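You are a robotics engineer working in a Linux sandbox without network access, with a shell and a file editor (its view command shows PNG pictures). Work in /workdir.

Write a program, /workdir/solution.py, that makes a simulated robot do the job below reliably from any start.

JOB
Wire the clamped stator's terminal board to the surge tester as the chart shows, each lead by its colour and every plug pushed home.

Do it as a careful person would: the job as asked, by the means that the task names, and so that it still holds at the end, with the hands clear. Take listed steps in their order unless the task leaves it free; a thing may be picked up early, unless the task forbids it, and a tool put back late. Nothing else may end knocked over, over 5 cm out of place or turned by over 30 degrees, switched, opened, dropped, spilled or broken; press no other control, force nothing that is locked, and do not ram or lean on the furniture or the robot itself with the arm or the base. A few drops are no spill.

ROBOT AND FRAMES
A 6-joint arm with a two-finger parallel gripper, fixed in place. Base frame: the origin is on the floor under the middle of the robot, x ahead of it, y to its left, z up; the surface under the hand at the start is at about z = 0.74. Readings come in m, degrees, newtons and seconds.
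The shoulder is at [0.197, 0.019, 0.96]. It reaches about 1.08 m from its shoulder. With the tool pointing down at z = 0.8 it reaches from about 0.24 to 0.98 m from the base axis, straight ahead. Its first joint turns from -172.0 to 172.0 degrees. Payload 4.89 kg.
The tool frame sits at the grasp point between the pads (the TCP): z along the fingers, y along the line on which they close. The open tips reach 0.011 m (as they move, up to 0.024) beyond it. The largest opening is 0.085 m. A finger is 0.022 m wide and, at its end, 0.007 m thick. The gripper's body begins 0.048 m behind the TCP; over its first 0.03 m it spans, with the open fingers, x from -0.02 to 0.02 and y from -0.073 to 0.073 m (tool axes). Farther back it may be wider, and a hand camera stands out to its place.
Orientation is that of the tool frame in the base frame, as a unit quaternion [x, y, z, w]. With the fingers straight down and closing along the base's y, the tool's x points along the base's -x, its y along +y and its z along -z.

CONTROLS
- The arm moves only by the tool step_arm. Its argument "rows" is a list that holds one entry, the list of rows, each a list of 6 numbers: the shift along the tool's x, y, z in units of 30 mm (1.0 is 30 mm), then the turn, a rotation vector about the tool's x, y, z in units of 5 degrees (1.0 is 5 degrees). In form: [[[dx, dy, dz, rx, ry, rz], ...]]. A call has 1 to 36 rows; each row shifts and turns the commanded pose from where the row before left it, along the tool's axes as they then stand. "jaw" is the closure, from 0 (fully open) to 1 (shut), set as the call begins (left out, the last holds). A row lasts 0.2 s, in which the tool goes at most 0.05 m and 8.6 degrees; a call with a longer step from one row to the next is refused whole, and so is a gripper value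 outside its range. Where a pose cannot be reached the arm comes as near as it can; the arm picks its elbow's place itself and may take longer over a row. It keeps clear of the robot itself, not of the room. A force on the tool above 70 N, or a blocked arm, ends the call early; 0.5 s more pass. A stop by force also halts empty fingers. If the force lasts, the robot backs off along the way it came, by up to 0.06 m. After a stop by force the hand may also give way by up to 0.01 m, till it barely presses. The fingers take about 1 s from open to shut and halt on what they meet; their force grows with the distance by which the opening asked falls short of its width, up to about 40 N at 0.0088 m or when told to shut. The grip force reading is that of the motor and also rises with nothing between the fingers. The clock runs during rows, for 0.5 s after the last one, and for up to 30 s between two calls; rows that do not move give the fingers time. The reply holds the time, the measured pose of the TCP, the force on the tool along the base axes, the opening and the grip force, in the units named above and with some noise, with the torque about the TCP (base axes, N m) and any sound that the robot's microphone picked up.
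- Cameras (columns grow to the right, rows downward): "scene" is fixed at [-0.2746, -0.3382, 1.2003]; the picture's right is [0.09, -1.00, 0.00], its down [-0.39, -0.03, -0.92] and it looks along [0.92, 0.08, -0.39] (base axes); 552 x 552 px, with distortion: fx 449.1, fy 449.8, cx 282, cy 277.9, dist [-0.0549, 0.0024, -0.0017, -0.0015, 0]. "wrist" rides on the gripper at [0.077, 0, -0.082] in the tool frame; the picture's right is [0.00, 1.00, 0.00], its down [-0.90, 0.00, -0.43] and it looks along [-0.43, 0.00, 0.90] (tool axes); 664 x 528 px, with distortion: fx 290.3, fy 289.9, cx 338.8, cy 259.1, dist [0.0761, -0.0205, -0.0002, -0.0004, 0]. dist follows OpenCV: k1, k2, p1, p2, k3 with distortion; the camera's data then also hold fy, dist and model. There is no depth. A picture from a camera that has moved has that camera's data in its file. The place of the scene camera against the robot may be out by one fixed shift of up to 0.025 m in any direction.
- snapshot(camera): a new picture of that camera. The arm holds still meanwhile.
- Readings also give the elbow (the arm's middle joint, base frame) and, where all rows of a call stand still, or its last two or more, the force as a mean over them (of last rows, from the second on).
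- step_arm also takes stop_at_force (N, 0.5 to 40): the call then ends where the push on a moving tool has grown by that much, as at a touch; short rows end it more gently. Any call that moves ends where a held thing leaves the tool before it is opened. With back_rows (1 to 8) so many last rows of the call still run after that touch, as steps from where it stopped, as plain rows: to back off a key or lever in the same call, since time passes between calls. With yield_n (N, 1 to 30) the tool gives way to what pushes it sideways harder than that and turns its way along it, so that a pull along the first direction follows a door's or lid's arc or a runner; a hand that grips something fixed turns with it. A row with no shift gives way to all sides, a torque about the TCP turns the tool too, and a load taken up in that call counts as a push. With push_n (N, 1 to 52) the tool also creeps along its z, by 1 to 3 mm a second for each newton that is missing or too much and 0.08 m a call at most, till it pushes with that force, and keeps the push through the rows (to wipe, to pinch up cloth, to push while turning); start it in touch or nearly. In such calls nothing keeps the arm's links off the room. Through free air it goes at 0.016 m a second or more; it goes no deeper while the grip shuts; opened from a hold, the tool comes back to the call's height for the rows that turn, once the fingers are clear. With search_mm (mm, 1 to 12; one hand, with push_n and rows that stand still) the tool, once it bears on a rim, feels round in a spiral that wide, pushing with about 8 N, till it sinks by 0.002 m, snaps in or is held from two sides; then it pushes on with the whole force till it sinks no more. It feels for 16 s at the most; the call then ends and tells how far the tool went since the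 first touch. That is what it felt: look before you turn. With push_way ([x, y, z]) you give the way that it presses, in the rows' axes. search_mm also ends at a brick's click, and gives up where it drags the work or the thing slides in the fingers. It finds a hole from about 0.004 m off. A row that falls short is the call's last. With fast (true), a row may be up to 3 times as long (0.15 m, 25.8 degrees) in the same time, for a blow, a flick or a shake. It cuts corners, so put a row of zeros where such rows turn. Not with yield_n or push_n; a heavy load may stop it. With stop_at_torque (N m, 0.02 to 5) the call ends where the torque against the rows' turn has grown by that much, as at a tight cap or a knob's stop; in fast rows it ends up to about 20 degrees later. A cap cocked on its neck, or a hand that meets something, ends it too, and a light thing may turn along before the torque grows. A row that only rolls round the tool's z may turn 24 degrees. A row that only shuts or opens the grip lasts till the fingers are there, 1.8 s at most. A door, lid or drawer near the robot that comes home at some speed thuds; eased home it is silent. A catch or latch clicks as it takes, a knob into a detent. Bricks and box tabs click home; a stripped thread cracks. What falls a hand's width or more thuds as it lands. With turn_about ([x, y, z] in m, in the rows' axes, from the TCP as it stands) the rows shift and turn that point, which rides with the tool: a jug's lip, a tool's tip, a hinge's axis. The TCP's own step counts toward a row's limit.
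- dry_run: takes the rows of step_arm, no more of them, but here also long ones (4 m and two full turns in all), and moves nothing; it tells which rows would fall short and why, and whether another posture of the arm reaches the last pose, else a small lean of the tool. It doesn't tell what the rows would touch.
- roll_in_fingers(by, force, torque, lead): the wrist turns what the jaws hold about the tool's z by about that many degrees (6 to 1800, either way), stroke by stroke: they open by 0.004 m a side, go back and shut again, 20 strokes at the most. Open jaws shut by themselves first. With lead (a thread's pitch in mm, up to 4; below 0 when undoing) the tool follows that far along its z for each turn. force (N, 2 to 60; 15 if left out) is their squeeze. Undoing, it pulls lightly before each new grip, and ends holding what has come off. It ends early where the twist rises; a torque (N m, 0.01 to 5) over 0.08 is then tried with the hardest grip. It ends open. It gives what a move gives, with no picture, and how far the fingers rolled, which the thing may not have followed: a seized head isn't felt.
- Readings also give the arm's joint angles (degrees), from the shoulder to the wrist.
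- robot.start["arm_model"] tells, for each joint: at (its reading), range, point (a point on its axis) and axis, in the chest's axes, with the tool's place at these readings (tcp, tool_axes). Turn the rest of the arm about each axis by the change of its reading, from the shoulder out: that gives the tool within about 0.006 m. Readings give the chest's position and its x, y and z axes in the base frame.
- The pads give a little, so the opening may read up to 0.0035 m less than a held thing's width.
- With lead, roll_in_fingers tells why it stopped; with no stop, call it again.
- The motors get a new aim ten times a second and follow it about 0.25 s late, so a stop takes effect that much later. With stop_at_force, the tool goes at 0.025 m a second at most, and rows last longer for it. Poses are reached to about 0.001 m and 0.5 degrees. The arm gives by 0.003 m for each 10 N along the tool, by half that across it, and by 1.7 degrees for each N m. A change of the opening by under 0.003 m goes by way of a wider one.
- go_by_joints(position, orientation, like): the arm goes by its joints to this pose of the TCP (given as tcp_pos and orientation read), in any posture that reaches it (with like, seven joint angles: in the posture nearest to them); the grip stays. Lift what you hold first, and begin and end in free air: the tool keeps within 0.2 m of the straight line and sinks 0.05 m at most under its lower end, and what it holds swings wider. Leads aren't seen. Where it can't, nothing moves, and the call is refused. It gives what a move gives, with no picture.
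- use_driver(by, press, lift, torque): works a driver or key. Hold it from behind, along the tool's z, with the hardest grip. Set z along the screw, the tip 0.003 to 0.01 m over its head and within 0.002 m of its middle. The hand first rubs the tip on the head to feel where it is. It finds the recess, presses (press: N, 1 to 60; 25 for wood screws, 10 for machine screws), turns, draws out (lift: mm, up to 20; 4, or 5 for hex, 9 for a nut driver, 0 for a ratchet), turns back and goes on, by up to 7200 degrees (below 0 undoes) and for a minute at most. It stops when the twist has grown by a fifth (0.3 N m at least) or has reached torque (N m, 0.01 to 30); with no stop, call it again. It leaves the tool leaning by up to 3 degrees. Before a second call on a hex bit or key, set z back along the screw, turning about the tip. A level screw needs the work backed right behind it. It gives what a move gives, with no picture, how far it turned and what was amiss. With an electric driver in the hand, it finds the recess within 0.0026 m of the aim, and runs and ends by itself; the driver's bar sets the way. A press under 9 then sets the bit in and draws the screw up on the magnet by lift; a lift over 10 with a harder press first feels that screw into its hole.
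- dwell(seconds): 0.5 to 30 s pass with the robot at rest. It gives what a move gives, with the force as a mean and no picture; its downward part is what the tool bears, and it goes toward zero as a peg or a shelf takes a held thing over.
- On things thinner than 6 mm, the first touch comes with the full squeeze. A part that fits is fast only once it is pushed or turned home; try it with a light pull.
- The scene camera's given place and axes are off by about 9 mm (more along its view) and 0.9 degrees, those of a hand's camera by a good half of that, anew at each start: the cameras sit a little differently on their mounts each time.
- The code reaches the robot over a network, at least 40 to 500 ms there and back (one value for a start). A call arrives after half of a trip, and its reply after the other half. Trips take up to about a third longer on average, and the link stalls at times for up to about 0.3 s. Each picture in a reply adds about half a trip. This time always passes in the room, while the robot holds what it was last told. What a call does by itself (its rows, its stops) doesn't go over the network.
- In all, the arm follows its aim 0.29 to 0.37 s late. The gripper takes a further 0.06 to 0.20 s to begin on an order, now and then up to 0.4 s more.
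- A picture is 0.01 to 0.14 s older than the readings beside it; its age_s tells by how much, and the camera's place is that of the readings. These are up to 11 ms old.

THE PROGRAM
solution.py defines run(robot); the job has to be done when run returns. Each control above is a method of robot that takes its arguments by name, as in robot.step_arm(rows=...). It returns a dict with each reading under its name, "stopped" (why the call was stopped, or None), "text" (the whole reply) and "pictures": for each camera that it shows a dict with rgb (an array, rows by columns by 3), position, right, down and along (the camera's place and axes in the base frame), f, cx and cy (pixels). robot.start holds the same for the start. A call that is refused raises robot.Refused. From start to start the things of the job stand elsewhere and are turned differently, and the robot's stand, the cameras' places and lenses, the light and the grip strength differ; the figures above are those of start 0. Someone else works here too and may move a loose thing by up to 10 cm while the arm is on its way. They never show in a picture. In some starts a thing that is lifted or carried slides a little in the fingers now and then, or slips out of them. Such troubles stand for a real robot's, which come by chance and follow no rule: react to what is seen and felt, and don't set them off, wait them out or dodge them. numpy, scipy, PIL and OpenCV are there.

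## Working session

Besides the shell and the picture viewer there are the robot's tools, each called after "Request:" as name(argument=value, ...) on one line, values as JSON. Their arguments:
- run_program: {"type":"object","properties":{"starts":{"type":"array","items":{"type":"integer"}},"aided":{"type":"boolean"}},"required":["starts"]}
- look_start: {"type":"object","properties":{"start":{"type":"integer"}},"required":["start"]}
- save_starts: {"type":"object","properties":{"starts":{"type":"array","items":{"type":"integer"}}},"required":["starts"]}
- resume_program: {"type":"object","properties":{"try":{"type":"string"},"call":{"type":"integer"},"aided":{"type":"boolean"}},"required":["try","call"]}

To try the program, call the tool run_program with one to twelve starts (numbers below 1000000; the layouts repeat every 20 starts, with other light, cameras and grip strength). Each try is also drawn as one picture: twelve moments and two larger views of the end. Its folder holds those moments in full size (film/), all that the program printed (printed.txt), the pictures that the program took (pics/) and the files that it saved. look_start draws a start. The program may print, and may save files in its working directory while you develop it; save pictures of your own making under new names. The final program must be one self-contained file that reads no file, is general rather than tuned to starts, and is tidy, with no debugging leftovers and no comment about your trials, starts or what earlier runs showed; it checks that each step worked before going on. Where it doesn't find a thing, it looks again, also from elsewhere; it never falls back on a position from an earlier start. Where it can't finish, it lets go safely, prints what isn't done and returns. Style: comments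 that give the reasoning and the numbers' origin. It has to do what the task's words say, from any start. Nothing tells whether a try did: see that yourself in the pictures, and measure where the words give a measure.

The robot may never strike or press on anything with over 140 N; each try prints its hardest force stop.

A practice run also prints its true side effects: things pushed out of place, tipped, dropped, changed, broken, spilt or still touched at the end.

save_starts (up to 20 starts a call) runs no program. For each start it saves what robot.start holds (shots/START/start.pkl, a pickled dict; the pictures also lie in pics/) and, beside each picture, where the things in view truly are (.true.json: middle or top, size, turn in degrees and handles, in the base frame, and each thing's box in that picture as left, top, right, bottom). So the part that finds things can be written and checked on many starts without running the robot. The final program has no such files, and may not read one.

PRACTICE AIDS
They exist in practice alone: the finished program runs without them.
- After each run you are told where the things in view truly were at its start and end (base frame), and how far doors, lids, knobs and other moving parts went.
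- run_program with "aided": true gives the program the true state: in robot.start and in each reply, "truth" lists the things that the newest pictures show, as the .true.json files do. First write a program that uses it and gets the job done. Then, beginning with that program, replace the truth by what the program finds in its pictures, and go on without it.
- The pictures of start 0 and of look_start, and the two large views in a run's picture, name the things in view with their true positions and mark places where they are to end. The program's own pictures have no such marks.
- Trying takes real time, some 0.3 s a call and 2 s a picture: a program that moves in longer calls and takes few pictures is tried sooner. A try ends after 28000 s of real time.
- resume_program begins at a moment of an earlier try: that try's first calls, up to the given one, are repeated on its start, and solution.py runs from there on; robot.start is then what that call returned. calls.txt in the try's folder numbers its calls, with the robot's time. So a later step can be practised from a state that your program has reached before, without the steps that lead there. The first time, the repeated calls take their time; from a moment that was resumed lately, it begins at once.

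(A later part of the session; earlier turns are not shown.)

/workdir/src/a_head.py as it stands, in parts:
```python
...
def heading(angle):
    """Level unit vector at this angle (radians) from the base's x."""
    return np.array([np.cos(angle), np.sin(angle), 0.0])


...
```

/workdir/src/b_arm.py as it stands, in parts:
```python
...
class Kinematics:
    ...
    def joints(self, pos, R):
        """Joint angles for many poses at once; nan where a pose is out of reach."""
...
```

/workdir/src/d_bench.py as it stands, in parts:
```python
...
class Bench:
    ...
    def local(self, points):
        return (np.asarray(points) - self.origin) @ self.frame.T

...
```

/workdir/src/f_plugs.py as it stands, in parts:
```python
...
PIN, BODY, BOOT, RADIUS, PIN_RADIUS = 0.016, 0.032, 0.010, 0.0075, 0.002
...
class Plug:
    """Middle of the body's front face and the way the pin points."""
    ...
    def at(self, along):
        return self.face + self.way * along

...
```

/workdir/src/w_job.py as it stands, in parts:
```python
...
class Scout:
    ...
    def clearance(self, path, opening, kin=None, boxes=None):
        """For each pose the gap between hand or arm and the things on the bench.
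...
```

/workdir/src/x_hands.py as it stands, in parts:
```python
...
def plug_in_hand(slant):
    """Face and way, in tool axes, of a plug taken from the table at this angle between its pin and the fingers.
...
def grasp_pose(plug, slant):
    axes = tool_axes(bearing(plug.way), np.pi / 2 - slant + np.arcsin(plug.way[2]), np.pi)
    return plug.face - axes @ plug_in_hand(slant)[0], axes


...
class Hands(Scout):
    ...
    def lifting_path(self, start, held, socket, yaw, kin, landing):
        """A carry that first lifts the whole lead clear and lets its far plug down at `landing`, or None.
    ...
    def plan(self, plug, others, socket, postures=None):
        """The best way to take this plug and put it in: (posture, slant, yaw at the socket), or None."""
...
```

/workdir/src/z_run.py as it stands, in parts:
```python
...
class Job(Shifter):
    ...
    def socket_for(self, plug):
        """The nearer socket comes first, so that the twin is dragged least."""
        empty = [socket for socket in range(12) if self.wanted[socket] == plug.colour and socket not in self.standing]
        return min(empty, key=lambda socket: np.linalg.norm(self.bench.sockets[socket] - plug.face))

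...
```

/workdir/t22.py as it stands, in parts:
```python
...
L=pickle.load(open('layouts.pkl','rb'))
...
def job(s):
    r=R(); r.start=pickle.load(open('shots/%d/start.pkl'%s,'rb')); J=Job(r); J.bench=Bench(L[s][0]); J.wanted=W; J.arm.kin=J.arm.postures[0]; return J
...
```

```bash
cd /workdir && cat src/w_job.py
```

```text
# ---------------------------------------------------------------- getting about and looking

CAMERA = np.array([0.077, 0.0, -0.082])
SIGHT = unit([-0.24, 0.0, 0.97])   # in tool axes: the middle of that part of the picture which the fingers leave free
LOOPS = np.array([(-0.22, 0.10, -0.18, 0.18, 0.15)])   # the box round the panels in which wired leads hang


class Sight:
    """What one look down at the table shows: plugs, things that may be plugs, and the cables."""

    def __init__(self, view, bench, middle, loose):
        """`loose` tells how many plugs of each colour there are to find."""
        top = TopView(view, bench, RADIUS, middle, 0.33)
        self.plugs, self.doubtful = [], []
        for colour, count in loose.items():
            sure, doubtful = top.plugs(colour)
            self.plugs += sure[:count]
            self.doubtful += doubtful if len(sure) < count else []
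        self.bench, self.loose, self.eye, self.cables = bench, loose, view.pos, TopView(view, bench, 0.002, middle, 0.33)

    def others(self, plug):
        return [p for p in self.plugs + self.doubtful if p is not plug]

    def twins(self, plug):
        return [p for p in self.plugs if p.colour == plug.colour and p is not plug]

    def covers(self, plug):
        """How often other loose leads pass over this plug's share of its cable."""
        share = 0.52 if self.loose[plug.colour] == 2 else 0.7
        return self.cables.covers(plug, [colour for colour in self.loose if colour != plug.colour], share * LEAD)

    def sweeps(self, plug):
        """Whether this plug's twin lies between it and a unit, against which its cable would sweep the twin."""
        return any(self.bench.room(twin.middle) < min(0.09, self.bench.room(plug.middle)) for twin in self.twins(plug))


class Scout:
    """Moves the empty hand round the bench and looks."""

    def __init__(self, robot):
        self.robot, self.arm = robot, Arm(robot)
        self.base = self.arm.kin.base
        self.bench = None
        self.standing = {}    # socket: colour of the plug that is home in it
        self.last_seen = {}   # colour: where a loose plug of it was seen last
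        self.side = 1         # of the panels, left or right, on which the hand worked last
        self.phantoms = []    # places at which a closer look showed no plug

    def sockets_with(self, colour):
        return [socket for socket, c in self.standing.items() if c == colour]

    def open_colours(self):
        return [colour for colour in COLOURS if len(self.sockets_with(colour)) < 2]

    def obstacles(self, half=0.008, top=BODY + BOOT + 0.003, but=None):
        """The fixed things and a box round every standing plug."""
        feet = self.bench.local(self.bench.sockets[[socket for socket in self.standing if socket != but]])
        return np.vstack([self.bench.boxes] + [(u - half, u + half, v - half, v + half, h + top) for u, v, h in feet])

    def with_arches(self):
        """The fixed things and the space in which the springy cables of standing plugs arch, up to 0.16 m high."""
        if not self.bench:
            return None
        v = self.bench.local(self.bench.sockets[list(self.standing)])[:, 1]
        return np.vstack([self.bench.boxes] + [(-0.12, 0.06, x - 0.06, x + 0.06, 0.16) for x in v])

    def clearance(self, path, opening, kin=None, boxes=None):
        """For each pose the gap between hand or arm and the things on the bench.

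        Near a joint's limit a degree counts as a millimetre, so that one margin serves for both."""
        kin = kin or self.arm.kin
        places, axes = np.array([p for p, _ in path]), np.array([R for _, R in path])
        q = kin.joints(places, axes)
        margin = np.degrees(kin.margin(q)) / 1000
        gaps = np.where(margin > 0.004, 1.0, np.where(margin > 0, margin, -1.0))
        good = gaps > -1
        if self.bench is not None and good.any():
            balls = hand_balls(opening)
            points = np.concatenate([places[good, None] + np.einsum("nij,kj->nki", axes[good], balls[:, :3]), kin.forward(q[good])[2]], 1)
            radii = np.r_[balls[:, 3], 0.065, 0.08, 0.075, 0.065]   # the hand, then the forearm and the wrist's housings
            # The finger tips may come right down to the table, so they are not held against it.
            over_table = points[..., 2] - self.bench.table + np.where(radii < 0.005, 0.03, 0)
            room = np.minimum(self.bench.room(points, self.obstacles() if boxes is None else boxes), over_table)
            gaps[good] = np.minimum(gaps[good], (room - radii).min(1))
        return gaps

    def passable(self, path, opening, gap, kin=None):
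        """Whether the arm can run through all the poses, keeping this gap and with no joint passing its end stop."""
        q = (kin or self.arm.kin).joints(np.array([p for p, _ in path]), np.array([R for _, R in path]))
        return np.abs(np.diff(q, axis=0)).max(initial=0) < 0.5 and self.clearance(path, opening, kin).min() > gap

    def among_loops(self, path):
        return (self.clearance(path, 0.06, boxes=LOOPS) < 0) & bool(self.standing)

    def move(self, path, wary=False, settle=1, **options):
        """Follow a path.  Among the wired leads, stop at a pull of 5 N, since 9 N on a cable would draw its plug."""
        inside = np.flatnonzero(self.among_loops(path) | wary)
        first, last = (inside[0], inside[-1] + 1) if len(inside) else (0, 0)
        parts = [(part, guard) for part, guard in ((path[:first], {}), (path[first:last], {"stop_at_force": 5}), (path[last:], {})) if part]
        return all(self.arm.follow(part, settle=settle * (part is parts[-1][0]), **options, **guard) for part, guard in parts)

    def swing(self, a, b):
        """Poses from a to b with every joint turning evenly, which keeps them all within their ranges."""
        kin = self.arm.kin
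        qa, qb = kin.joints(*a)[0], kin.joints(*b)[0]
        if np.isnan(qa + qb).any():
            return between(a, b)
        q = np.linspace(qa, qb, int(np.abs(qb - qa).max() / np.radians(2)) + 3)[1:-1]
        q[:, :2] = np.maximum(q[:, :2], kin.mast(q) + 0.075)
        return list(zip(*kin.forward(q)[:2])) + [b]

    def raised(self, pose, z):
        """The pose lifted towards height z, drawn in or out from the shoulder as far as the arm's reach asks."""
        inward = heading(bearing(self.base - pose[0]))
        for share in (1, 0.7, 0.4):
            for back in sorted(np.arange(-0.1, 0.2, 0.01), key=abs):
                lifted = (pose[0] + UP * share * max(z - pose[0][2], 0) + inward * back, pose[1])
                if self.clearance([lifted], 0.03)[0] > 0.004 and self.passable(between(pose, lifted), 0.03, -0.01):
                    return lifted
        return pose

    def rise(self):
        """Lift the hand out from among the wired leads."""
        arm = self.arm
        for pull, turn in ((4, 180), (4, 90), (4, -90), (5, 0), (6, 180), (8, 90), (12, -90), (20, 0)):
            if not self.among_loops([arm.aim])[0] or arm.follow(between(arm.aim, self.raised(arm.aim, self.bench.table + 0.22)), stop_at_force=pull):
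                return
            note("hooked", arm.force, self.bench.local(arm.pose[0]))
            # Give the cable slack and step out from under it, first away from the side on which the camera stands out.
            low = moved(arm.aim, -0.025 * UP)
            path = through(arm.aim, low, moved(low, 0.07 * heading(bearing(arm.aim[1][:, 0]) + np.radians(turn))))
            free = np.argmax(np.r_[self.clearance(path, arm.width) < 0.002, True])
            if free:
                arm.follow(path[:free], stop_at_force=3)
        raise Trouble("the hand is caught in a cable")

    def travel(self, goal, kin=None, opening=None, settle=2):
        """Take the empty hand to a pose, over the top of the leads that stand in the sockets."""
        arm = self.arm
        self.rise()
        if kin not in (None, arm.kin):
            self.change_posture(kin, bearing(goal[0] - self.base))
        table = self.bench.table if self.bench else 0.74
        ways = []
        for height in (0.17, 0.23, 0.30, 0.37):
            a, b = self.raised(arm.aim, table + height), self.raised(goal, table + height)
            over = self.swing(a, b)
            gap = min(min(p[2] for p, _ in over) - table - 0.12, self.clearance(over, 0.085, boxes=self.with_arches()).min())
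            ways.append((min(gap, 0.02) if self.among_loops(over).any() else gap, between(arm.aim, a) + over + between(b, goal)))
            if ways[-1][0] > 0.02:
                break
        arrived = self.move(max(ways, key=lambda way: way[0])[1], opening=opening, settle=settle)
        if not arrived and not arm.reading["stopped"]:
            # The arm would not take some pose on that way; high over the bench it can find a way of its own.
            arm.go(*self.raised(arm.aim, table + 0.4))
            arm.go_by_joints(*self.raised(goal, table + 0.4), arm.kin)
            arrived = self.move(between(arm.aim, goal), opening=opening, settle=settle)
        if not arrived:
            raise Trouble(f"the arm was stopped on its way: {arm.reading['stopped'] or 'out of reach'}")
        arm.trim()

    def change_posture(self, kin, towards):
        """The wrist is turned over high above the table and near the base, where nothing stands."""
        towards = np.clip(towards, -1.2, 0.7)   # farther left the elbow would meet the mast
        place = np.r_[self.base[:2], 1.13] + 0.45 * heading(towards)
        if self.bench:
            self.travel((place, tool_axes(towards, 0.5, np.pi - self.arm.kin.sense * 0.9)), settle=0)
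        self.arm.go_by_joints(place, tool_axes(towards, 0.5, np.pi - kin.sense * 0.9 if kin.sense > 0 else np.pi), kin)
        if self.arm.kin is not kin:
            raise Trouble("the wrist did not turn over")

    def viewpoint(self, target, distance, yaw=None, lean=0.25, roll=0.0):
        """The free pose nearest to one that looks at the target along `yaw`, `lean` from straight down."""
        yaw = bearing(target - self.base) if yaw is None else yaw
        poses, costs = [], []
        for farther in (0, 0.06, 0.12):
            for turn in np.radians([0, -15, 15, -30, 30, -50, 50, -75, 75, -110, 110]):
                for more in np.radians(np.arange(-24, 50, 6)):
                    sight = heading(yaw + turn) * np.sin(lean + more) - UP * np.cos(lean + more)
                    axes = Rot.from_rotvec(sight * roll).as_matrix() @ tool_axes(yaw + turn, lean + more + np.arcsin(-SIGHT[0]), np.pi)
                    poses.append((target - sight * (distance + farther) - axes @ CAMERA, axes))
                    costs.append(abs(more) + 0.4 * abs(turn) + 6 * farther)
        costs = np.where((self.clearance(poses, 0.085) > 0.03) & ~self.among_loops(poses), costs, np.inf)
        if np.isinf(costs.min()):
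            raise Trouble("no pose to look from")
        return poses[costs.argmin()]

    def look_at(self, target, distance, **how):
        self.travel(self.viewpoint(target, distance, **how), opening=0.085)
        return self.arm.look()

    def survey(self):
        """Find both panels, then fit them and the hand camera's mount to views from several sides."""
        start, base, z = self.robot.start, self.base, 0.74 + PANEL_HEIGHT
        guesses = []
        for name in ("scene", "wrist"):
            boards, testers = find_panels(View(start["pictures"][name]), z, base)
            pair = side_by_side(boards, testers)
            if pair:
                guesses.insert(0, (pair[0][:3] + pair[1][:3]) / 2)
            guesses += [b[:3] for b in boards[:1]]
        own = bearing(self.arm.pose[0] - base)
        sweep = [np.r_[base[:2], z] + 0.55 * heading(np.clip(own + a, -1.5, 1.5)) for a in (0, 0.6, -0.6, 1.2, -1.2, 1.8)]
        self.change_posture(self.arm.postures[0], bearing((guesses + sweep)[0] - base))
        for guess in guesses[:1] + sweep:
            view = self.look_at(guess, 0.40)
            panels = side_by_side(*find_panels(view, z, base))
            if panels:
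                break
        else:
            raise Trouble("the terminal board and the tester were not found")
        self.bench = bench = Bench(panels)
        views = [view]
        for v, distance, turn, lean, roll in ((0.03, 0.24, -0.5, 0.3, -0.9), (-0.03, 0.24, 0.5, 0.3, 0.9), (0, 0.22, 0, 0.75, 0)):
            views.append(self.look_at(bench.at(0, v, PANEL_HEIGHT), distance, yaw=bench.yaw + turn, lean=lean, roll=roll))
        # Glare can hide a ring and the white one may not show at all; five of a panel's six pin its grid down.
        for distance, turn, lean in ((0.28, 0, 0.1), (0.26, -0.3, 0.6), (0.26, 0.3, 0.6), (0.2, 0, 0.4)):
            panels = [best_window(views, panel) for panel in panels]
            for reach in (0.006, 0.003, 0.002):
                sightings = [(view, p, i, ring_centre(view, point, reach))
                             for view in views for p in (0, 1) for i, point in enumerate(grid_points(panels[p]))]
                sightings = [s for s in sightings if s[3] is not None]
                self.arm.mount, panels, miss = calibrate(sightings, panels)
            self.bench = bench = Bench(panels)
            twice = np.bincount([6 * s[1] + s[2] for s in sightings], minlength=12) >= 2
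            if min(twice[:6].sum(), twice[6:].sum()) >= 5 and miss < 0.5:
                note("survey", len(sightings), miss, self.arm.mount, panels)
                return views
            views.append(self.look_at(bench.at(0, 0, PANEL_HEIGHT), distance, yaw=bench.yaw + turn, lean=lean))
        raise Trouble("the sockets could not be made out")

    def colours_of_sockets(self, views):
        """The lead's colour for each of the twelve sockets, from the chart.  The tester's own rings tell which group is its."""
        bench = self.bench
        circle = 0.008 * np.array([heading(a) for a in np.linspace(0, 2 * np.pi, 24)])
        rings = np.array([np.median(sample(view.rgb, view.project(bench.sockets[6:, None] + circle)), axis=1) for view in views])
        # Glare only adds light, so each ring is taken from the view in which it is darkest but one.
        rings = name_colours(rings[np.argsort(rings.sum(2), axis=0)[1], np.arange(6)])[0]
        for distance, turn, lean in ((0.38, 0, 0.9), (0.33, 0.3, 1.0), (0.43, -0.3, 0.8), (0.30, 0, 0.8)):
            groups = read_chart(self.look_at(bench.at(0.28, 0, 0.12), distance, yaw=bench.yaw + turn, lean=lean), bench)
            if groups:
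                return groups[1] + groups[0] if groups[0] == rings != groups[1] else groups[0] + groups[1]
        raise Trouble("the chart could not be read")

    def overview(self, target, distance=0.37, turn=0.0):
        """Look down at the table."""
        loose = {colour: 2 - len(self.sockets_with(colour)) for colour in self.open_colours()}
        sight = Sight(self.look_at(target, distance, yaw=self.bench.yaw + turn), self.bench, target, loose)
        sight.plugs = [p for p in sight.plugs if p.quality > 0.9 or all(p.gap(place) > 0.01 for place in self.phantoms)]
        self.last_seen.update({plug.colour: plug.face for plug in sorted(sight.plugs, key=lambda p: p.quality)})
        return sight

    def find(self, colours):
        """A sight that shows a loose plug of one of these colours, or None."""
        bench = self.bench
        hints = bench.local([self.last_seen.get(colour, bench.origin) for colour in colours])[:, :2]
        # The leads lie beside the panels, but may have been drawn to the front.  One side is finished before the other.
        places = [(u, v * side) for u, v in ((0.05, 0.33), (-0.1, 0.15), (-0.1, 0.45)) for side in (1, -1)]
        places.sort(key=lambda p: np.linalg.norm(hints - p, axis=1).min() + 0.1 * (p[0] < 0) + 0.15 * (p[1] * self.side < 0))
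        looks = [(bench.at(*p), 0.37, 0.0) for p in places] + [(bench.at(*p), 0.3, -0.6 * np.sign(p[1])) for p in places[:3]]
        closer = 3
        while looks:
            sight = self.overview(*looks.pop(0))
            if any(p.colour in colours for p in sight.plugs):
                return sight
            for rough in [p for p in sight.doubtful if p.colour in colours][:min(closer, 1)]:
                closer -= 1
                looks.insert(0, (rough.middle, 0.25, 0.0))
        return None
```

```bash
cd /workdir && cat src/y_shift.py src/z_run.py
```

```text
# ---------------------------------------------------------------- moving a plug that lies awkwardly

ROUND_CABLE = 0.016   # opening that clears a cable by 6 mm a side
ROUND_PIN = 0.009     # opening with which a finger fits between the pins of two plugs that touch
SHALLOW = 0.004       # finger tips this far below a plug's axis pass over a cable that lies beside it
CAGE = 0.018          # opening in which a lying plug is loose but cannot swing away


def steep_pose(point, yaw, tilt, depth, bank=0.0):
    """Fingers astride something that runs through `point` along `yaw`, their lowest corner `depth` below it.

    The hand leans along it by `tilt` and across it by `bank`."""
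    lowest = PAD_CORNER[2] * np.cos(tilt) - PAD_CORNER[0] * abs(np.sin(tilt))
    turn = Rot.from_rotvec(heading(yaw) * bank).as_matrix()
    return point + turn @ (UP * (lowest - depth) - heading(yaw) * 0.02 * np.sin(tilt)), turn @ tool_axes(yaw, tilt, np.pi)


def turned(pose, about, angle, shift):
    """The pose turned about the upright through a point, then shifted."""
    turn = Rot.from_rotvec(UP * angle).as_matrix()
    return about + turn @ (pose[0] - about) + shift, turn @ pose[1]


class Shifter(Hands):
    """Brings a plug that the leaning hand cannot take to where it can."""

    def steep_grips(self, point, way, depth, opening, others, tilts, swivels=(0,), bank=0.0, least=0.002):
        """Ways to stand the fingers astride a plug or a cable, as (cost, posture, turn from `way`, tilt)."""
        grips = []
        for kin in self.arm.postures:
            tries = [(back + swivel, tilt) for back in (0, np.pi) for swivel in swivels for tilt in np.radians(tilts)]
            poses = [steep_pose(point, bearing(way) + turn, tilt, depth, bank) for turn, tilt in tries]
            gaps = np.min([self.clearance([moved(pose, UP * up) for pose in poses], opening, kin) for up in (0.003, 0.025, LOOK_UP)], 0)
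            grips += [(abs(tilt - 0.2) + 2 * abs(np.sin(turn)) + 0.4 * (kin is not self.arm.kin) + 100 * max(0.008 - gap, 0), kin, turn, tilt)
                      for (turn, tilt), pose, gap in zip(tries, poses, gaps) if gap > least and fingers_fit(pose, opening, others)]
        return sorted(grips, key=lambda grip: grip[0])

    def slack(self, colour, points, spent=0.0):
        """How much cable is left over between points and the lead's standing plug, from which 0.1 m goes to come down."""
        mates = self.sockets_with(colour)
        if not mates:
            return np.ones(np.shape(points)[:-1])
        return LEAD - spent - 0.10 - np.linalg.norm((points - self.bench.sockets[mates[0]])[..., :2], axis=-1)

    def handy_places(self, plug, sight, socket, postures):
        """Ways in which this plug could lie instead and be taken to its socket, the least trouble first."""
        bench, others = self.bench, sight.others(plug)
        u, v, turn = (m.ravel() for m in np.meshgrid(np.arange(-0.12, 0.15, 0.03), np.arange(-0.48, 0.49, 0.03), np.arange(-1.2, 1.21, 0.3)))
        places, yaws = bench.origin + np.c_[u, v, 0 * u + RADIUS] @ bench.frame, bench.yaw + turn
        ways = np.c_[np.cos(yaws), np.sin(yaws), 0 * yaws]
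        far = np.linalg.norm(places - plug.middle, axis=1)
        clutter = sight.cables.clutter(places + ways * np.array([-0.015, 0.005])[:, None, None], 0.018, plug.colour).max(0)
        # Wired leads hang in front of the panels, and a lead that is loose at both ends could slide over the table's edge.
        cost = (5 * far + 0.7 * np.abs(wrap(yaws - bearing(plug.way))) + 1.5 * clutter + 0.3 * np.abs(turn) + 0.5 * self.worn(places, 0.04)
                + 0.5 * (np.abs(v) < 0.2) * bool(self.standing) + 8 * np.maximum(-u, 0) * (not self.sockets_with(plug.colour)))
        order = np.flatnonzero((far > 0.025) & (far < 0.45) & (self.slack(plug.colour, places) > 0))
        order = order[np.argsort(cost[order])][:1200]
        handy = self.handiness(places[order], yaws[order], others, postures)
        tried = []
        for k in order[np.argsort(cost[order] + 3 * (1 - handy) + 99 * (handy < 0.5))][:np.sum(handy >= 0.5)]:
            if len(tried) < 25 and not any(np.linalg.norm(places[k] - places[t]) < 0.035 and abs(turn[k] - turn[t]) < 0.35 for t in tried):
                tried.append(k)
                laid = Plug(plug.colour, places[k] + ways[k] * BODY / 2, ways[k])
                if self.plan(laid, others, socket, postures):
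                    yield laid

    def hop(self, start, end, kin):
        """Poses that lift a held plug as little as will do and lower it to just above another place, or None."""
        for height in (0.03, 0.08, 0.14, 0.18):
            a, b = (at_height(pose, max(pose[0][2] + 0.015, end[0][2] + height)) for pose in (start, end))
            path = through(moved(start, UP * 0.004), a, b, moved(end, UP * 0.01))
            if self.passable(path, 0.03, 0.002, kin) and (height == 0.18 or self.clearance(between(a, b), 0.03, kin, self.with_arches()).min() > -0.05):
                return path
        return None

    def move_plug(self, plug, sight, socket):
        """Take a plug from above, by its body or else by its pin, and lay it in a handy place.  Returns whether there was a way to."""
        others = sight.others(plug)
        # Close to a unit the hand may bank away from it, at the price of a shallower grip.
        grips = [(cost + extra + 0.8 * bool(turn) + 0.8 * bool(bank) + self.worn(plug.at(along), 0.01), along, opening, kin, turn, tilt, depth, bank)
                 for extra, along, opening, tilts in ((0, -BODY / 2, ROUND_PLUG, (-15, 0, 15, 30, 45)), (1.2, PIN, ROUND_PIN, (-15, 0, 15)))
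                 for depth, bank in ((SHALLOW, 0), (0.0025, 0.26), (0.0025, -0.26))
                 for cost, kin, turn, tilt in self.steep_grips(plug.at(along), plug.way, depth, opening, others, tilts, bank=bank)]
        grips = sorted(grips, key=lambda grip: grip[0])[:16]
        # A plug that is let go turns back by half; so first come the grips from which the hand can lean over without that.
        groups = [([kin], [g for g in grips if g[1] < 0 and g[3] is kin and not g[4] and g[0] < grips[0][0] + 1]) for kin in self.arm.postures]
        for postures, group in sorted((g for g in groups if g[1]), key=lambda g: g[1][0][0]) + [(None, grips)]:
            for laid in self.handy_places(plug, sight, socket, postures) if group else ():
                for _, along, opening, kin, turn, tilt, depth, bank in group:
                    def pose_for(p):
                        return steep_pose(p.at(along), bearing(p.way) + turn, tilt, depth, bank * (p is not laid))

                    path = self.hop(pose_for(plug), pose_for(laid), kin)
                    if path:
                        note("move", self.bench.local(plug.middle), self.bench.local(laid.middle), np.degrees(wrap(bearing(laid.way) - bearing(plug.way))), along, kin.sense, turn, tilt, bank, bool(postures))
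                        self.spots += [plug.at(along), laid.middle]
                        self.grip_plug(plug, kin, pose_for, opening)
                        self.carry(path, step=0.02, settle=1, wary=True)
                        self.arm.go(*pose_for(laid), step=0.004, stop_at_force=3)
                        self.last_seen[plug.colour] = laid.middle
                        if not postures or not self.lean_over(laid, others, socket, self.landing(plug, sight)):
                            self.let_go()
                        return True
        return False

    def lean_over(self, plug, others, socket, landing):
        """Change to the leaning grasp without letting the plug free, since its cable would spring back; then put it in."""
        arm = self.arm
        plan = self.plan(plug, others, socket, [arm.kin])
        if not plan:
            return False
        _, slant, yaw = plan
        grasp, held = grasp_pose(plug, slant), plug_in_hand(slant)
        # The pads' corner sags by 2 mm as the hand leans over.
        path = through(arm.aim, moved(arm.aim, UP * 0.003), moved(grasp, UP * 0.003), grasp)
        if not self.passable(path, CAGE, 0):
            return False
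        face = plug.face
        for _ in range(2):
            self.gripped = None
            arm.grip(CAGE)
            if not arm.follow(path, settle=2, stop_at_force=7) and arm.pose[0][2] > grasp[0][2] + 0.004:
                return False
            note("lean", np.degrees(slant), np.degrees(yaw - self.bench.yaw), (arm.pose[0] - grasp[0]) * 1000)
            self.close(THICK)
            # While it was loose, its cable may have drawn the plug along the fingers; then they take hold anew.
            slide = slip(held, plug_between_fingers([(arm.look(), arm.pose)], held, 0.1))[1]
            note("caged", slide * 1000)
            grasp = moved(grasp, plug.way * slide)
            if abs(slide) < 0.003 or not self.passable([grasp], CAGE, 0):
                break
            face, path = face + plug.way * slide, [grasp]
        self.deliver(Plug(plug.colour, face, heading(bearing(arm.pose[1][:, 2]))), socket, yaw, landing)
        return True

    def draw_cable(self, plug, sight, socket):
        """Take a plug's cable and draw the plug along the table.  Returns whether there was a way to.

        The cable is stiff: over up to 0.1 m the plug follows as if on a rod and keeps two thirds of a turn.  From
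        farther off it can only be pulled."""
        bench, line, others = self.bench, sight.cables.trace(plug), sight.others(plug)
        moves = np.array(list(product(np.arange(-1.75, 1.76, 0.35), (0.05, 0.08, 0.12, 0.16, 0.21), (-1, -0.5, 0, 0.5, 1))))
        options, last = [], -9
        for i in range(4, min(len(line) - 2, 40)):
            point, way = line[i], unit(line[i - 2] - line[i + 2])
            beside = np.array([point + way * a + np.cross(UP, way) * b for a in (-0.01, 0, 0.01) for b in (-0.0105, 0.0105)])
            if i < last + 4 or bench.local(point)[0] < -0.2 or sight.cables.clutter(beside, 0.0035).max() > 0.5:
                continue
            grips = self.steep_grips(point, way, 0.001, ROUND_CABLE, others + [plug], (-15, 0, 15, 30, 45, 60), (0, -0.4, 0.4), least=0.004)
            if not grips:
                continue
            last = i
            angles, lengths, twists = moves[(i < 17) | (np.abs(moves[:, 0]) < 0.8) & (np.abs(moves[:, 0] - moves[:, 2]) < 0.4)].T
            ends = point + np.array([heading(bearing(-way) + a) * d for a, d in zip(angles, lengths)])
            middles = ends + Rot.from_rotvec(np.outer(0.67 * twists, UP)).apply(plug.middle - point)
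            handy = self.handiness(middles, bearing(plug.way) + 0.67 * twists, others)
            good = (bench.local(ends)[:, 0] > -0.19) & (np.abs(bench.local(ends)[:, 1]) < 0.5) & (handy > 0.25)
            good &= self.slack(plug.colour, ends, 0.006 * i) > min(0, self.slack(plug.colour, point, 0.006 * i))
            good &= np.linalg.norm(middles - plug.middle, axis=1) > 0.025
            cost = grips[0][0] + 0.02 * i + self.worn(point, 0.015) + 3 * lengths + 0.3 * np.abs(angles) + 0.5 * np.abs(twists) + 3 * (1 - handy)
            options += [(cost[k], point, way, grips, ends[k] - point, twists[k], middles[k]) for k in np.flatnonzero(good)]
        for _, point, way, grips, shift, twist, middle in sorted(options, key=lambda o: o[0])[:150]:
            for _, kin, turn, tilt in grips[:4]:
                pose = steep_pose(point, bearing(way) + turn, tilt, 0.001)
                end = turned(pose, point, twist, shift + UP * 0.008)
                if self.passable(between(moved(pose, UP * 0.008), end), ROUND_CABLE, 0.003, kin):
                    note("draw", len(line), bench.local(point), shift @ bench.frame.T, bench.local(middle), kin.sense, turn, tilt, twist)
                    self.spots.append(point)
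                    self.grip_cable(plug.colour, point, way, kin, pose)
                    self.arm.go(*moved(self.arm.aim, UP * 0.008), settle=0)
                    self.arm.go(*end, step=0.02, stop_at_force=5)
                    self.let_go()
                    self.last_seen[plug.colour] = middle
                    return True
        return False

    def grip_cable(self, colour, point, way, kin, pose):
        """Look at a cable once more from just above, set the fingers down astride it and close them."""
        arm = self.arm
        self.travel(moved(pose, UP * LOOK_UP), kin, opening=ROUND_PLUG)
        top = TopView(arm.look(), self.bench, 0.002, point, 0.06)
        offsets, side = np.arange(-0.012, 0.0121, 0.001), np.cross(UP, way)
        like = top.read(top.like[..., COLOURS.index(colour)], point + offsets[:, None, None] * side + np.linspace(-0.008, 0.008, 9)[:, None] * way)
        like = np.convolve(like.mean(1), np.ones(3) / 3, "same") - 10 * np.abs(offsets)
        note("cable", like.max(), offsets[like.argmax()])
        if like.max() < 0.2:
            raise Trouble("the cable is not where it was seen")
        pose = moved(pose, side * offsets[like.argmax()])
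        arm.go(*moved(pose, UP * 0.012), step=0.02, opening=ROUND_CABLE, stop_at_force=6)
        arm.go(*moved(pose, -UP * 0.003), step=0.003, stop_at_force=3)
        arm.go(*moved(arm.pose, UP * 0.001), settle=0)
        self.close(THIN)

    def haul_paths(self, socket):
        """How to lay out anew the lead that stands in a socket: (posture, pose at the socket, high path, low path), or None.

        Both paths run from the table to the socket.  Taken backward, the high one lifts the whole lead, lets its
        far plug touch down beside the panels and draws it toward the robot, so that its pin ends up pointing away."""
        bench, point = self.bench, self.bench.sockets[socket]
        loose = [bench.local(self.last_seen[c])[1] for c in self.open_colours() if c in self.last_seen and c != self.standing[socket]]
        sides = sorted((1, -1), key=lambda side: sum(v * side > 0 for v in loose) + np.linalg.norm(bench.at(0, 0.3 * side) - self.base))
        for side, top, kin, slant, back in product(sides, (0.55, 0.47, 0.42), self.arm.postures, np.radians([30, 45]), (0.12, 0.04)):
            held = plug_in_hand(slant)
            lay = grasp_pose(Plug("", bench.at(back - 0.08, 0.27 * side, RADIUS), heading(bench.yaw)), slant)
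            corners = [(back - 0.08, 0.27 * side, 0.05), (back - 0.23, 0.31 * side, 0.25), (back, 0.35 * side, 0.42),
                       (back, 0.35 * side, top), (-0.03, bench.local(point)[1], top)]
            for yaw, _ in sorted(zip(*self.insertion_yaws(held, socket, kin)), key=lambda y: abs(y[0] - bench.yaw) - 50 * y[1])[:4]:
                high = self.turning_path(lay, upright_pose(point + UP * 0.09, held, yaw), held[0], corners, kin, 0.002)
                low = high and self.carry_path(lay, held, socket, yaw, kin, 0.002)
                if low:
                    return kin, upright_pose(point, held, yaw), high, low
        return None

    def haul(self, colour):
        """Pull out a lead's standing plug and lay the lead out anew.  Returns whether there was a way to."""
        arm, mates = self.arm, self.sockets_with(colour)
        paths = mates and self.haul_paths(mates[0])
        if not paths:
            return False
        kin, home, high, low = paths
        note("haul", colour, kin.sense, self.bench.local(high[0][0]), np.degrees(bearing(home[1][:, 2]) - self.bench.yaw))
        self.reach_standing(home, kin)
        self.close(THICK)
        if not self.draw_out(0.03):
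            self.withdraw()
            raise Trouble("the standing plug did not come out")
        del self.standing[mates[0]]
        self.last_seen[colour] = high[0][0]
        if not self.go_back(high):
            self.go_back(low)
        self.set_down()
        self.let_go()
        return True

# ---------------------------------------------------------------- the job

class Job(Shifter):
    """Decides afresh after every step, from what stands in the sockets and what is seen on the table."""

    PATIENCE, STEPS = 16, 100   # tries for one plug, and for all

    def __init__(self, robot):
        super().__init__(robot)
        self.wanted = [None] * 12                       # the chart's colour for each socket
        self.tried = {colour: [] for colour in COLOURS}   # what has been tried since a plug of this colour last went home

    def burden(self, plug, sight):
        """How much it speaks against taking this plug next.

        A cable drags along what lies on it, and an outer plug's cable sweeps its twin against the units.  A lead
        that has been begun is finished before more cables come to lie on it."""
        covers = 6 * np.sqrt(sight.covers(plug)) + 3 * np.sqrt(sum(map(sight.covers, sight.twins(plug))))
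        return (covers + 2 * sight.sweeps(plug) + 10 * abs(self.bench.local(plug.middle)[1]) + 5 * (1 - plug.quality)
                + 0.5 * self.worn(plug.middle, 0.01) - 2.5 * len(self.sockets_with(plug.colour)) + 0.4 * len(self.tried[plug.colour]))

    def socket_for(self, plug):
        """The nearer socket comes first, so that the twin is dragged least."""
        empty = [socket for socket in range(12) if self.wanted[socket] == plug.colour and socket not in self.standing]
        return min(empty, key=lambda socket: np.linalg.norm(self.bench.sockets[socket] - plug.face))

    def choose(self, colours):
        """The colour to work on next, and a sight that shows a loose plug of it, if one was found."""
        begun = [colour for colour in colours if self.sockets_with(colour)]
        sight = self.find(begun or colours)
        if not sight:
            self.phantoms = []
            return min(begun or colours, key=lambda colour: len(self.tried[colour])), None
        plug = min((p for p in sight.plugs if p.colour in colours), key=lambda p: self.burden(p, sight))
        note("seen", *["%s %.2f %.1f," % (p.colour[:3], p.quality, self.burden(p, sight)) for p in sight.plugs], [p.colour[:3] for p in sight.doubtful])
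        self.side = np.sign(self.bench.local(plug.face)[1])
        self.threaded = any(map(sight.covers, [plug] + sight.twins(plug)))
        if (self.tried[plug.colour] or plug.quality < 0.9 or unit(sight.eye - plug.face)[2] < 0.8
                or not self.plan(plug, sight.others(plug), self.socket_for(plug))):
            # While nothing can be done, the look moves along the cable, of which the fingers hide much.
            back = 0.06 * (self.tried[plug.colour].count(None) % 3)
            closer = self.overview(plug.middle - plug.way * back, 0.25 + back / 2)
            own = [p for p in closer.plugs if p.colour == plug.colour]
            if all(p.gap(plug.middle) > 0.01 for p in own):
                self.phantoms.append(plug.middle)
            if own or plug.quality < 0.9:
                sight = closer
        return plug.colour, sight

    def work_on(self, colour, sight):
        """Do the simplest thing for this lead that is possible and has not failed too often."""
        tried = self.tried[colour]
        self.wary = bool(tried)
        plugs = [p for p in sight.plugs if p.colour == colour] if sight else []
        burdens = [self.burden(p, sight) for p in plugs]
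        options = [(rank + burden - min(burdens), way, (plug, sight, self.socket_for(plug))) for plug, burden in zip(plugs, burdens)
                   for way, rank in ((self.connect, 3.6 * (sight.cables.flanks(plug) > 0.5)), (self.move_plug, 1.5), (self.draw_cable, 2.6))]
        if plugs or not sight or len(tried) > 2:
            options.append((5.2 - 0.25 * len(tried), self.haul, (colour,)))
        # After the plug has been shifted, taking it as it lies deserves a fresh try.
        counts = tried if not tried or tried[-1] == self.connect else [way for way in tried if way != self.connect]
        for _, way, arguments in sorted(options, key=lambda option: option[0] + counts.count(option[1])):
            note("==", colour, arguments[-1], way.__name__, len(plugs), len(tried))
            tried.append(way)
            if way(*arguments):
                return
            tried.pop()
        tried += [None] * (1 if sight else 4)
        raise Trouble(f"the {colour} plug lies where the hand cannot get at it" if plugs else f"no loose {colour} plug was seen")

    def check_standing(self):
        """A plug was heard to pop out.  Feel the standing ones, the least visible first, and press them home."""
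        arm, bench = self.arm, self.bench
        view = self.look_at(bench.at(-0.04, 0, PANEL_HEIGHT), 0.33, yaw=bench.yaw, lean=0.3)

        def visible(socket):
            plug = Plug("", bench.sockets[socket], -UP)
            return fit_plug([view], plug, lambda face, way: np.r_[(face - plug.face) / 0.001, way[:2] / 0.02], (0.0015,)).quality

        held = plug_in_hand(np.radians(35))
        for socket in sorted(self.standing, key=visible):
            ways = [(gap - (kin is not arm.kin), kin, yaw) for kin in arm.postures for yaw, gap in zip(*self.insertion_yaws(held, socket, kin))]
            if self.pops < arm.heard("pop") and ways:
                _, kin, yaw = max(ways, key=lambda way: way[0])
                # Held 5 mm higher than usual, a plug that stands proud can be pushed all the way.
                home = upright_pose(bench.sockets[socket] + UP * 0.005, held, yaw)
                self.reach_standing(home, kin)
                arm.grip(0)
                note("check", socket, arm.width)
                if arm.width < THICK[0]:
                    del self.standing[socket]
                self.pops += socket not in self.standing or self.push_home(home, arm.heard("snap"))
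                self.withdraw()
        self.pops = arm.heard("pop")

    def recover(self):
        """After trouble: put down what the hand holds and take the hand away."""
        try:
            if self.holding():
                self.set_down()
            self.let_go()
            self.rise()
        except Trouble as trouble:
            print(trouble)

    def do(self):
        self.wanted = self.colours_of_sockets(self.survey())
        # The side far from the shoulder is cleared first, since a lead from the cramped side may have to be laid out there.
        self.side = np.sign(self.bench.local(self.base)[1]) * -1
        for side in (-self.side, self.side):
            self.overview(self.bench.at(0.05, 0.33 * side))
        for _ in range(self.STEPS):
            colours, before = [c for c in self.open_colours() if len(self.tried[c]) < self.PATIENCE], set(self.standing)
            try:
                if self.pops < self.arm.heard("pop"):
                    self.check_standing()
                elif colours:
                    self.work_on(*self.choose(colours))
                else:
                    break
            except Trouble as trouble:
                print(f"Trying again: {trouble}")
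                note("trouble", trouble)
                self.recover()
            for socket in set(self.standing) - before:
                self.tried[self.wanted[socket]], self.spots = [], []
        # The hand ends open and well above the leads.
        self.travel(self.viewpoint(self.bench.at(-0.04, 0, PANEL_HEIGHT), 0.35, self.bench.yaw), opening=0.085)


def run(robot):
    job = Job(robot)
    try:
        job.do()
    except Trouble as trouble:
        print(trouble)
    for socket in range(12):
        if socket not in job.standing:
            print(f"Not done: socket {socket % 6 + 1} of the {'tester' if socket >= 6 else 'terminal board'} lacks its {job.wanted[socket] or ''} plug")
```

```bash
cd /workdir && cat src/d_bench.py t37.py devwrap.py nt.sh; cat t22.py t24.py; cat lib.py | head -60
```

```text
# ---------------------------------------------------------------- the bench

PANEL_HEIGHT = 0.0405   # of both socket panels over the table, by triangulation and by touch


class Bench:
    """The fixed things, in a frame between the two panels: u away from the reader, v to the left, h over the table."""

    def __init__(self, panels):
        self.sockets = np.vstack([grid_points(p) for p in panels])
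        self.yaw = bearing(heading(panels[0][3]) + heading(panels[1][3]))
        self.away, self.left = heading(self.yaw), heading(self.yaw + np.pi / 2)
        self.table = self.sockets[:, 2].mean() - PANEL_HEIGHT
        self.origin = np.r_[self.sockets[:, :2].mean(0), self.table]
        self.frame = np.array([self.away, self.left, UP])
        (bu, bv, _), (tu, tv, _) = (self.local(p[:3]) for p in panels)
        # Outlines (u from, u to, v from, v to, top) as triangulated from the hand camera, in metres from each panel.
        self.boxes = np.array([
            (bu - 0.062, bu + 0.062, bv - 0.079, bv + 0.079, PANEL_HEIGHT),   # terminal board
            (bu - 0.070, bu + 0.200, bv - 0.086, bv + 0.086, 0.007),          # its base plate
            (bu + 0.060, bu + 0.180, bv - 0.048, bv + 0.048, 0.098),          # stator and its tails
            (bu + 0.115, bu + 0.150, bv - 0.075, bv + 0.075, 0.090),          # clamps
            (tu - 0.062, tu + 0.062, tv - 0.079, tv + 0.079, PANEL_HEIGHT),   # tester's panel
            (tu + 0.060, tu + 0.182, tv - 0.079, tv + 0.079, 0.093),          # tester's housing
            (tu + 0.200, tu + 0.260, tv - 0.192, tv - 0.050, 0.008),          # its mains cord
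            (tu + 0.250, tu + 0.292, tv - 0.237, tv - 0.192, 0.022),          # and the box that this runs to
            *[(0.245 + 0.5 * h, 0.5, -0.25, 0.23, h + 0.06) for h in np.arange(0, 0.3, 0.06)]])   # leaning chart

    def local(self, points):
        return (np.asarray(points) - self.origin) @ self.frame.T

    def at(self, u, v, h=0.0):
        return self.origin + np.array([u, v, h]) @ self.frame

    def room(self, points, boxes=None):
        """Distance from points to the nearest fixed thing on the table."""
        boxes = self.boxes if boxes is None else boxes
        p = self.local(points)[..., None, :]
        du = np.maximum(boxes[:, 0] - p[..., 0], p[..., 0] - boxes[:, 1])
        dv = np.maximum(boxes[:, 2] - p[..., 1], p[..., 1] - boxes[:, 3])
        gaps = np.stack([du, dv, p[..., 2] - boxes[:, 4]], -1)
        return (np.linalg.norm(np.maximum(gaps, 0), axis=-1) + np.minimum(gaps.max(-1), 0)).min(-1)

    def hides(self, eye, points):
        """Whether a fixed thing stands between the eye and each point."""
        eye, way = self.local(eye), self.local(points) - self.local(eye)
        way[np.abs(way) < 1e-9] = 1e-9
        hidden = np.zeros(way.shape[:-1], bool)
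        for u0, u1, v0, v1, top in self.boxes:
            a, b = ((np.array(corner) - eye) / way for corner in ((u0, v0, -1), (u1, v1, top)))
            hidden |= np.minimum(a, b).max(-1) < np.minimum(np.maximum(a, b).min(-1), 1)
        return hidden
from t22 import *
from multiprocessing import Pool
def one(s):
    J=job(s); b=J.bench; out=[]; t=time.time()
    for T in L[s][1]:
        if not T['name'].endswith('plug'): continue
        col=T['name'].split()[0]; way=heading(np.radians(T['yaw']-90))
        if way@b.away<0: way=-way
        c=np.array(T['centre']); c[2]=b.table+RADIUS; p=Plug(col,c+way*0.0125,way); sock=J.socket_for(p); pl=J.plan(p,[],sock)
        if not pl: out.append(col[:3]+':np'); continue
        kin,slant,yaw=pl; u,v,_=b.local(p.middle)
        path=J.lifting_path(grasp_pose(p,slant),plug_in_hand(slant),sock,yaw,kin,b.at(0.15,np.sign(v)*np.clip(abs(v),0.3,0.42)))
        out.append(col[:3]+(':%d %.2f'%(kin.sense,max(q[0][2] for q in path)-b.table) if path else ':%d --'%kin.sense))
    return '%d '%s+' | '.join(out)+' %.0f'%(time.time()-t)
for r in Pool(2).map(one,range(20)): print(r)

# ---- development wrapper
import json as _json, pickle as _pickle
np.set_printoptions(precision=4, suppress=True, linewidth=220)
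_SKIP=('time_s','tcp_pos','orientation','wrist_force','wrist_torque','width','gripper_force','joint angles','elbow','chest position','chest axes',"joints allow a turn about the tool's z of",'truth','mean force')
_LIMIT=3200
class _Late(BaseException): pass
class _Spy:
    def __init__(s,robot):
        s._r=robot; s.start=robot.start; s.Refused=robot.Refused; s.n=0; s.pics=0; s.last=robot.start; s.truth=robot.start.get('truth')
        s.f=open('log.jsonl','w'); s.notes=open('notes.txt','w'); s.told=[]
    def __getattr__(s,name):
        fn=getattr(s._r,name)
        def call(**kw):
            if s.last['time_s']-s.start['time_s']>_LIMIT: raise _Late()
            r=fn(**kw); s.n+=1
            rec={k:v for k,v in r.items() if k not in('pictures','text')}
            rec['call']=s.n; rec['name']=name; rec['kw']={k:v for k,v in kw.items() if k!='rows'}
            if 'rows' in kw: rec['nrows']=len(kw['rows'][0])
            if r.get('truth') is not None: s.truth=r['truth']
            if name=='snapshot':
                s.pics+=1; rec['pic']=s.pics; rec['position']=list(r['pictures'][kw['camera']]['position'])
            elif 'tcp_pos' in r:
                s.last=r
                extra=[l for l in r['text'].split('\n') if l.split(':')[0] not in _SKIP]
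                rec['extra']=extra
                extra=[e[:70] for e in extra if not e.startswith('stop') and e not in s.told]
                s.told+=[e for e in extra if e.startswith('hardest')]
                if extra or r['stopped']: note('  ~',(r['stopped'] or '')[:60],extra)
            s.f.write(_json.dumps(rec,default=lambda o:np.asarray(o).tolist())+'\n'); s.f.flush()
            return r
        return call
_SPY=None
def note(*a):
    print(f'[{_SPY.n} p{_SPY.pics} t{_SPY.last["time_s"]}]',*[round(float(x),4) if isinstance(x,(float,np.floating)) else x for x in a],file=_SPY.notes,flush=True)
_run=run
def run(robot):
    global _SPY
    _SPY=_Spy(robot)
    try: _run(_SPY)
    except _Late: print('DEV TIME LIMIT')
    note('end')
#!/bin/bash
# nt.sh RUN [from to]: notes without noise
grep -v -E "~  \['stops so far[^']*'\]$|~  \['heard: snap'\]" runs/$1/notes.txt | sed -E "s/'stops so far[^']*'//; s/stopped in row ([0-9]+): the force on the tool changed by as much a/force row \1/; s/  +/ /g; s/([0-9]\.[0-9]{3})[0-9]/\1/g" | awk -v a=${2:-0} -v b=${3:-99999} '{n=substr($1,2)+0; if(n>=a&&n<=b)print}' | cut -c1-170
from dev import *
import pickle,time,sys
exec(open('src/z_run.py').read())
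L=pickle.load(open('layouts.pkl','rb'))
W=['green','black','white','red','yellow','blue','red','yellow','blue','black','white','green']
class R: pass
def job(s):
    r=R(); r.start=pickle.load(open('shots/%d/start.pkl'%s,'rb')); J=Job(r); J.bench=Bench(L[s][0]); J.wanted=W; J.arm.kin=J.arm.postures[0]; return J
if __name__=='__main__':
  for s in (13,14):
    J=job(s); out=[]; t=time.time()
    for k in (0,1,2,4,7,8,10,11):
        J.standing={i:W[i] for i in range(12) if W[i]!=W[k] or i==k}
        p=J.haul_paths(k)
        out.append('-' if not p else '%d:%.2f,%.0f,%.2f'%(p[0].sense,*J.bench.local(p[2][0][0])[:2]*[1,4],max(q[0][2] for q in p[2])-0.74))
    print(s,' '.join(out),round(time.time()-t,1),flush=True)
# offline dry test of the decision code on saved pictures
from t22 import *
import dev
def note(*a): print('   ',*[np.round(x,3) if isinstance(x,(float,np.floating,np.ndarray)) else x for x in a])
dev.note=note
import t22; t22.note=note
class Stop(Exception): pass
def stop(*a,**k): raise Stop
for run,ks in (('015_start8',(20,)),('015_start15',(14,)),('015_start14',(70,))):
  for k in ks:
    J=job(int(run.split('start')[1])); M,b=runsurvey('runs/'+run); J.bench=b; v=getview(runpics('runs/'+run)[k-1],M)
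    J.look_at=lambda *a,**k:v; J.grip_plug=J.grip_cable=J.reach_standing=stop
    sv=np.sign(b.local(v.pos)[1]); J.side=sv
    t=time.time()
    for n in range(2):
        try: J.work_on(*J.choose(list(COLOURS)))
        except Stop: pass
        except Trouble as e: print(e)
        print(run,k,'t',round(time.time()-t,1))
import json, numpy as np, cv2
class Cam:
    def __init__(s,d,rgb=None):
        s.p=np.array(d['position'],float); s.R=np.array([d['right'],d['down'],d['along']],float)
        s.K=np.array([[d['f'],0,d['cx']],[0,d.get('fy',d['f']),d['cy']],[0,0,1]]); s.D=np.array(d['dist'],float); s.rgb=rgb
    def ray(s,uv):
        n=cv2.undistortPoints(np.array(uv,float).reshape(-1,1,2),s.K,s.D).reshape(-1,2)
        r=np.c_[n,np.ones(len(n))]@s.R
        return r/np.linalg.norm(r,axis=1)[:,None]
    def plane(s,uv,z):
        r=s.ray(uv); return s.p+r*((z-s.p[2])/r[:,2])[:,None]
    def proj(s,P):
        q=(np.array(P,float).reshape(-1,3)-s.p)@s.R.T
        return cv2.projectPoints(q,np.zeros(3),np.zeros(3),s.K,s.D)[0].reshape(-1,2)
def load(stem):
    return Cam(json.load(open(stem+'.json')),cv2.imread(stem+'.png')[:,:,::-1].copy())
def tri(obs):
    A=np.zeros((3,3));b=np.zeros(3)
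    for c,uv in obs:
        r=c.ray([uv])[0];M=np.eye(3)-np.outer(r,r);A+=M;b+=M@c.p
    P=np.linalg.solve(A,b)
    return P,[np.round(c.proj(P)[0]-uv,1) for c,uv in obs]
```

```bash
cd /workdir && cat > t38.py <<'EOF'
from t22 import *
import t22
for s,want in ((14,'blue'),(1,'red'),(0,'green'),(16,'yellow'),(13,'black')):
    J=job(s); b=J.bench
    for T in L[s][1]:
        if not T['name'].endswith('plug'): continue
        col=T['name'].split()[0]; way=heading(np.radians(T['yaw']-90))
        if col!=want: continue
        if way@b.away<0: way=-way
        c=np.array(T['centre']); c[2]=b.table+RADIUS; p=Plug(col,c+way*0.0125,way); sock=J.socket_for(p); pl=J.plan(p,[],sock)
        if not pl: continue
        kin,slant,yaw=pl; u,v,_=b.local(p.middle)
        rec=[]
        op=J.passable
        def spy(path,opening,gap,kin=None):
            q=kin.joints(np.array([p for p,_ in path]),np.array([R for _,R in path]))
            cl=J.clearance(path,opening,kin); bad=np.flatnonzero(cl<=gap)
            if len(bad):
                k=bad[0]; rec.append((len(bad),k,len(path),np.round(b.local(path[k][0]),2),np.round(np.degrees(q[k])),round(cl[k],3), np.round(np.degrees(q[max(k-1,0)]))))
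            return op(path,opening,gap,kin)
        J.passable=spy
        path=J.lifting_path(grasp_pose(p,slant),plug_in_hand(slant),sock,yaw,kin,b.at(0.15,np.sign(v)*np.clip(abs(v),0.3,0.42)))
        J.passable=op
        print(s,col,np.round([u,v],2),'base',np.round(b.local(J.base),2),bool(path),np.round(np.degrees([slant,yaw-b.yaw])))
        if not path:
            for r in sorted(rec,key=lambda r:r[0])[:2]: print('    ',r)
print(np.degrees(J.arm.kin.limits))
EOF
python3 t38.py
```

```text
14 blue [0.08 0.26] base [-0.38 -0.38  0.22] False [30. 50.]
     (57, np.int64(15), 154, array([0.01, 0.27, 0.16]), array([  65.,   74.,   19.,  -64., -147.,   63.]), np.float64(0.001), array([  64.,   74.,   20.,  -63., -147.,   62.]))
     (58, np.int64(15), 147, array([0.04, 0.27, 0.17]), array([  63.,   74.,   18.,  -63., -146.,   60.]), np.float64(0.002), array([  62.,   74.,   18.,  -62., -146.,   59.]))
14 blue [0.07 0.23] base [-0.38 -0.38  0.22] False [30. 50.]
     (57, np.int64(19), 147, array([0.  , 0.24, 0.2 ]), array([  64.,   65.,   31.,  -63., -148.,   66.]), np.float64(0.002), array([  64.,   66.,   31.,  -62., -147.,   65.]))
     (61, np.int64(19), 150, array([0.  , 0.24, 0.2 ]), array([  64.,   65.,   30.,  -63., -148.,   66.]), np.float64(0.002), array([  64.,   66.,   31.,  -62., -147.,   65.]))
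1 red [0.06 0.33] base [-0.54 -0.34  0.22] False [30. 50.]
     (26, np.int64(69), 150, array([0.03, 0.33, 0.54]), array([   6.,   54.,   12.,  -22., -134.,   11.]), np.float64(0.002), array([   7.,   51.,   17.,  -19., -135.,    8.]))
     (26, np.int64(69), 154, array([0.03, 0.33, 0.54]), array([   7.,   54.,   11.,  -21., -135.,    7.]), np.float64(0.001), array([   7.,   52.,   16.,  -17., -136.,    4.]))
1 red [0.06 0.3 ] base [-0.54 -0.34  0.22] False [30. 50.]
     (12, np.int64(75), 153, array([0.09, 0.29, 0.55]), array([   0.,   56.,    6.,  -27., -126.,   22.]), np.float64(-1.0), array([   1.,   52.,   14.,  -23., -127.,   20.]))
     (13, np.int64(74), 148, array([0.08, 0.29, 0.55]), array([   0.,   53.,   12.,  -25., -125.,   25.]), np.float64(0.002), array([   1.,   50.,   17.,  -22., -126.,   23.]))
0 green [ 0.01 -0.35] base [-0.59 -0.21  0.22] False [ 30. -50.]
     (4, np.int64(80), 155, array([ 0.11, -0.33,  0.57]), array([ -53.,   41.,   15.,  -66., -126., -160.]), np.float64(-1.0), array([ -54.,   36.,   24.,  -62., -125., -159.]))
     (4, np.int64(81), 160, array([ 0.12, -0.33,  0.57]), array([ -53.,   40.,   17.,  -64., -125., -158.]), np.float64(0.001), array([ -54.,   35.,   26.,  -59., -124., -157.]))
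16 yellow [ 0.04 -0.22] base [-0.56  0.    0.22] False [ 30. -50.]
     (31, np.int64(23), 157, array([-0.06, -0.24,  0.24]), array([-106.,   16.,  104.,  -29.,  -45.,  -91.]), np.float64(0.002), array([-106.,   17.,  104.,  -28.,  -45.,  -89.]))
     (32, np.int64(24), 150, array([-0.05, -0.24,  0.24]), array([-106.,   17.,  102.,  -30.,  -42.,  -85.]), np.float64(0.002), array([-106.,   19.,  102.,  -30.,  -42.,  -83.]))
16 yellow [ 0.05 -0.25] base [-0.56  0.    0.22] False [ 30. -50.]
     (34, np.int64(23), 151, array([-0.03, -0.28,  0.24]), array([-106.,   23.,   96.,  -32.,  -41.,  -84.]), np.float64(0.002), array([-106.,   24.,   96.,  -31.,  -41.,  -82.]))
     (38, np.int64(21), 158, array([-0.04, -0.28,  0.22]), array([-106.,   22.,   98.,  -29.,  -43.,  -88.]), np.float64(0.002), array([-106.,   24.,   98.,  -28.,  -43.,  -86.]))
13 black [ 0.02 -0.42] base [-0.38 -0.19  0.22] False [30. 50.]
     (91, np.int64(23), 160, array([-0.06, -0.44,  0.23]), array([ -97.,   19.,  125.,  -63.,  -34., -121.]), np.float64(0.002), array([ -96.,   20.,  125.,  -61.,  -34., -119.]))
     (104, np.int64(23), 167, array([-0.06, -0.44,  0.23]), array([ -97.,   19.,  125.,  -63.,  -34., -121.]), np.float64(0.002), array([ -96.,   20.,  125.,  -61.,  -34., -120.]))
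13 black [ 0.03 -0.46] base [-0.38 -0.19  0.22] False [30. 50.]
     (91, np.int64(23), 160, array([-0.06, -0.48,  0.23]), array([ -95.,   22.,  118.,  -64.,  -33., -118.]), np.float64(0.001), array([ -94.,   23.,  118.,  -62.,  -33., -116.]))
     (104, np.int64(23), 167, array([-0.06, -0.48,  0.23]), array([ -95.,   22.,  118.,  -64.,  -33., -118.]), np.float64(0.001), array([ -94.,   23.,  118.,  -62.,  -33., -116.]))
[[-169.   90.]
 [ -94.  111.]
 [  10.  139.]
 [ -65.  272.]
 [-162.  -18.]
 [-174.  174.]]
```

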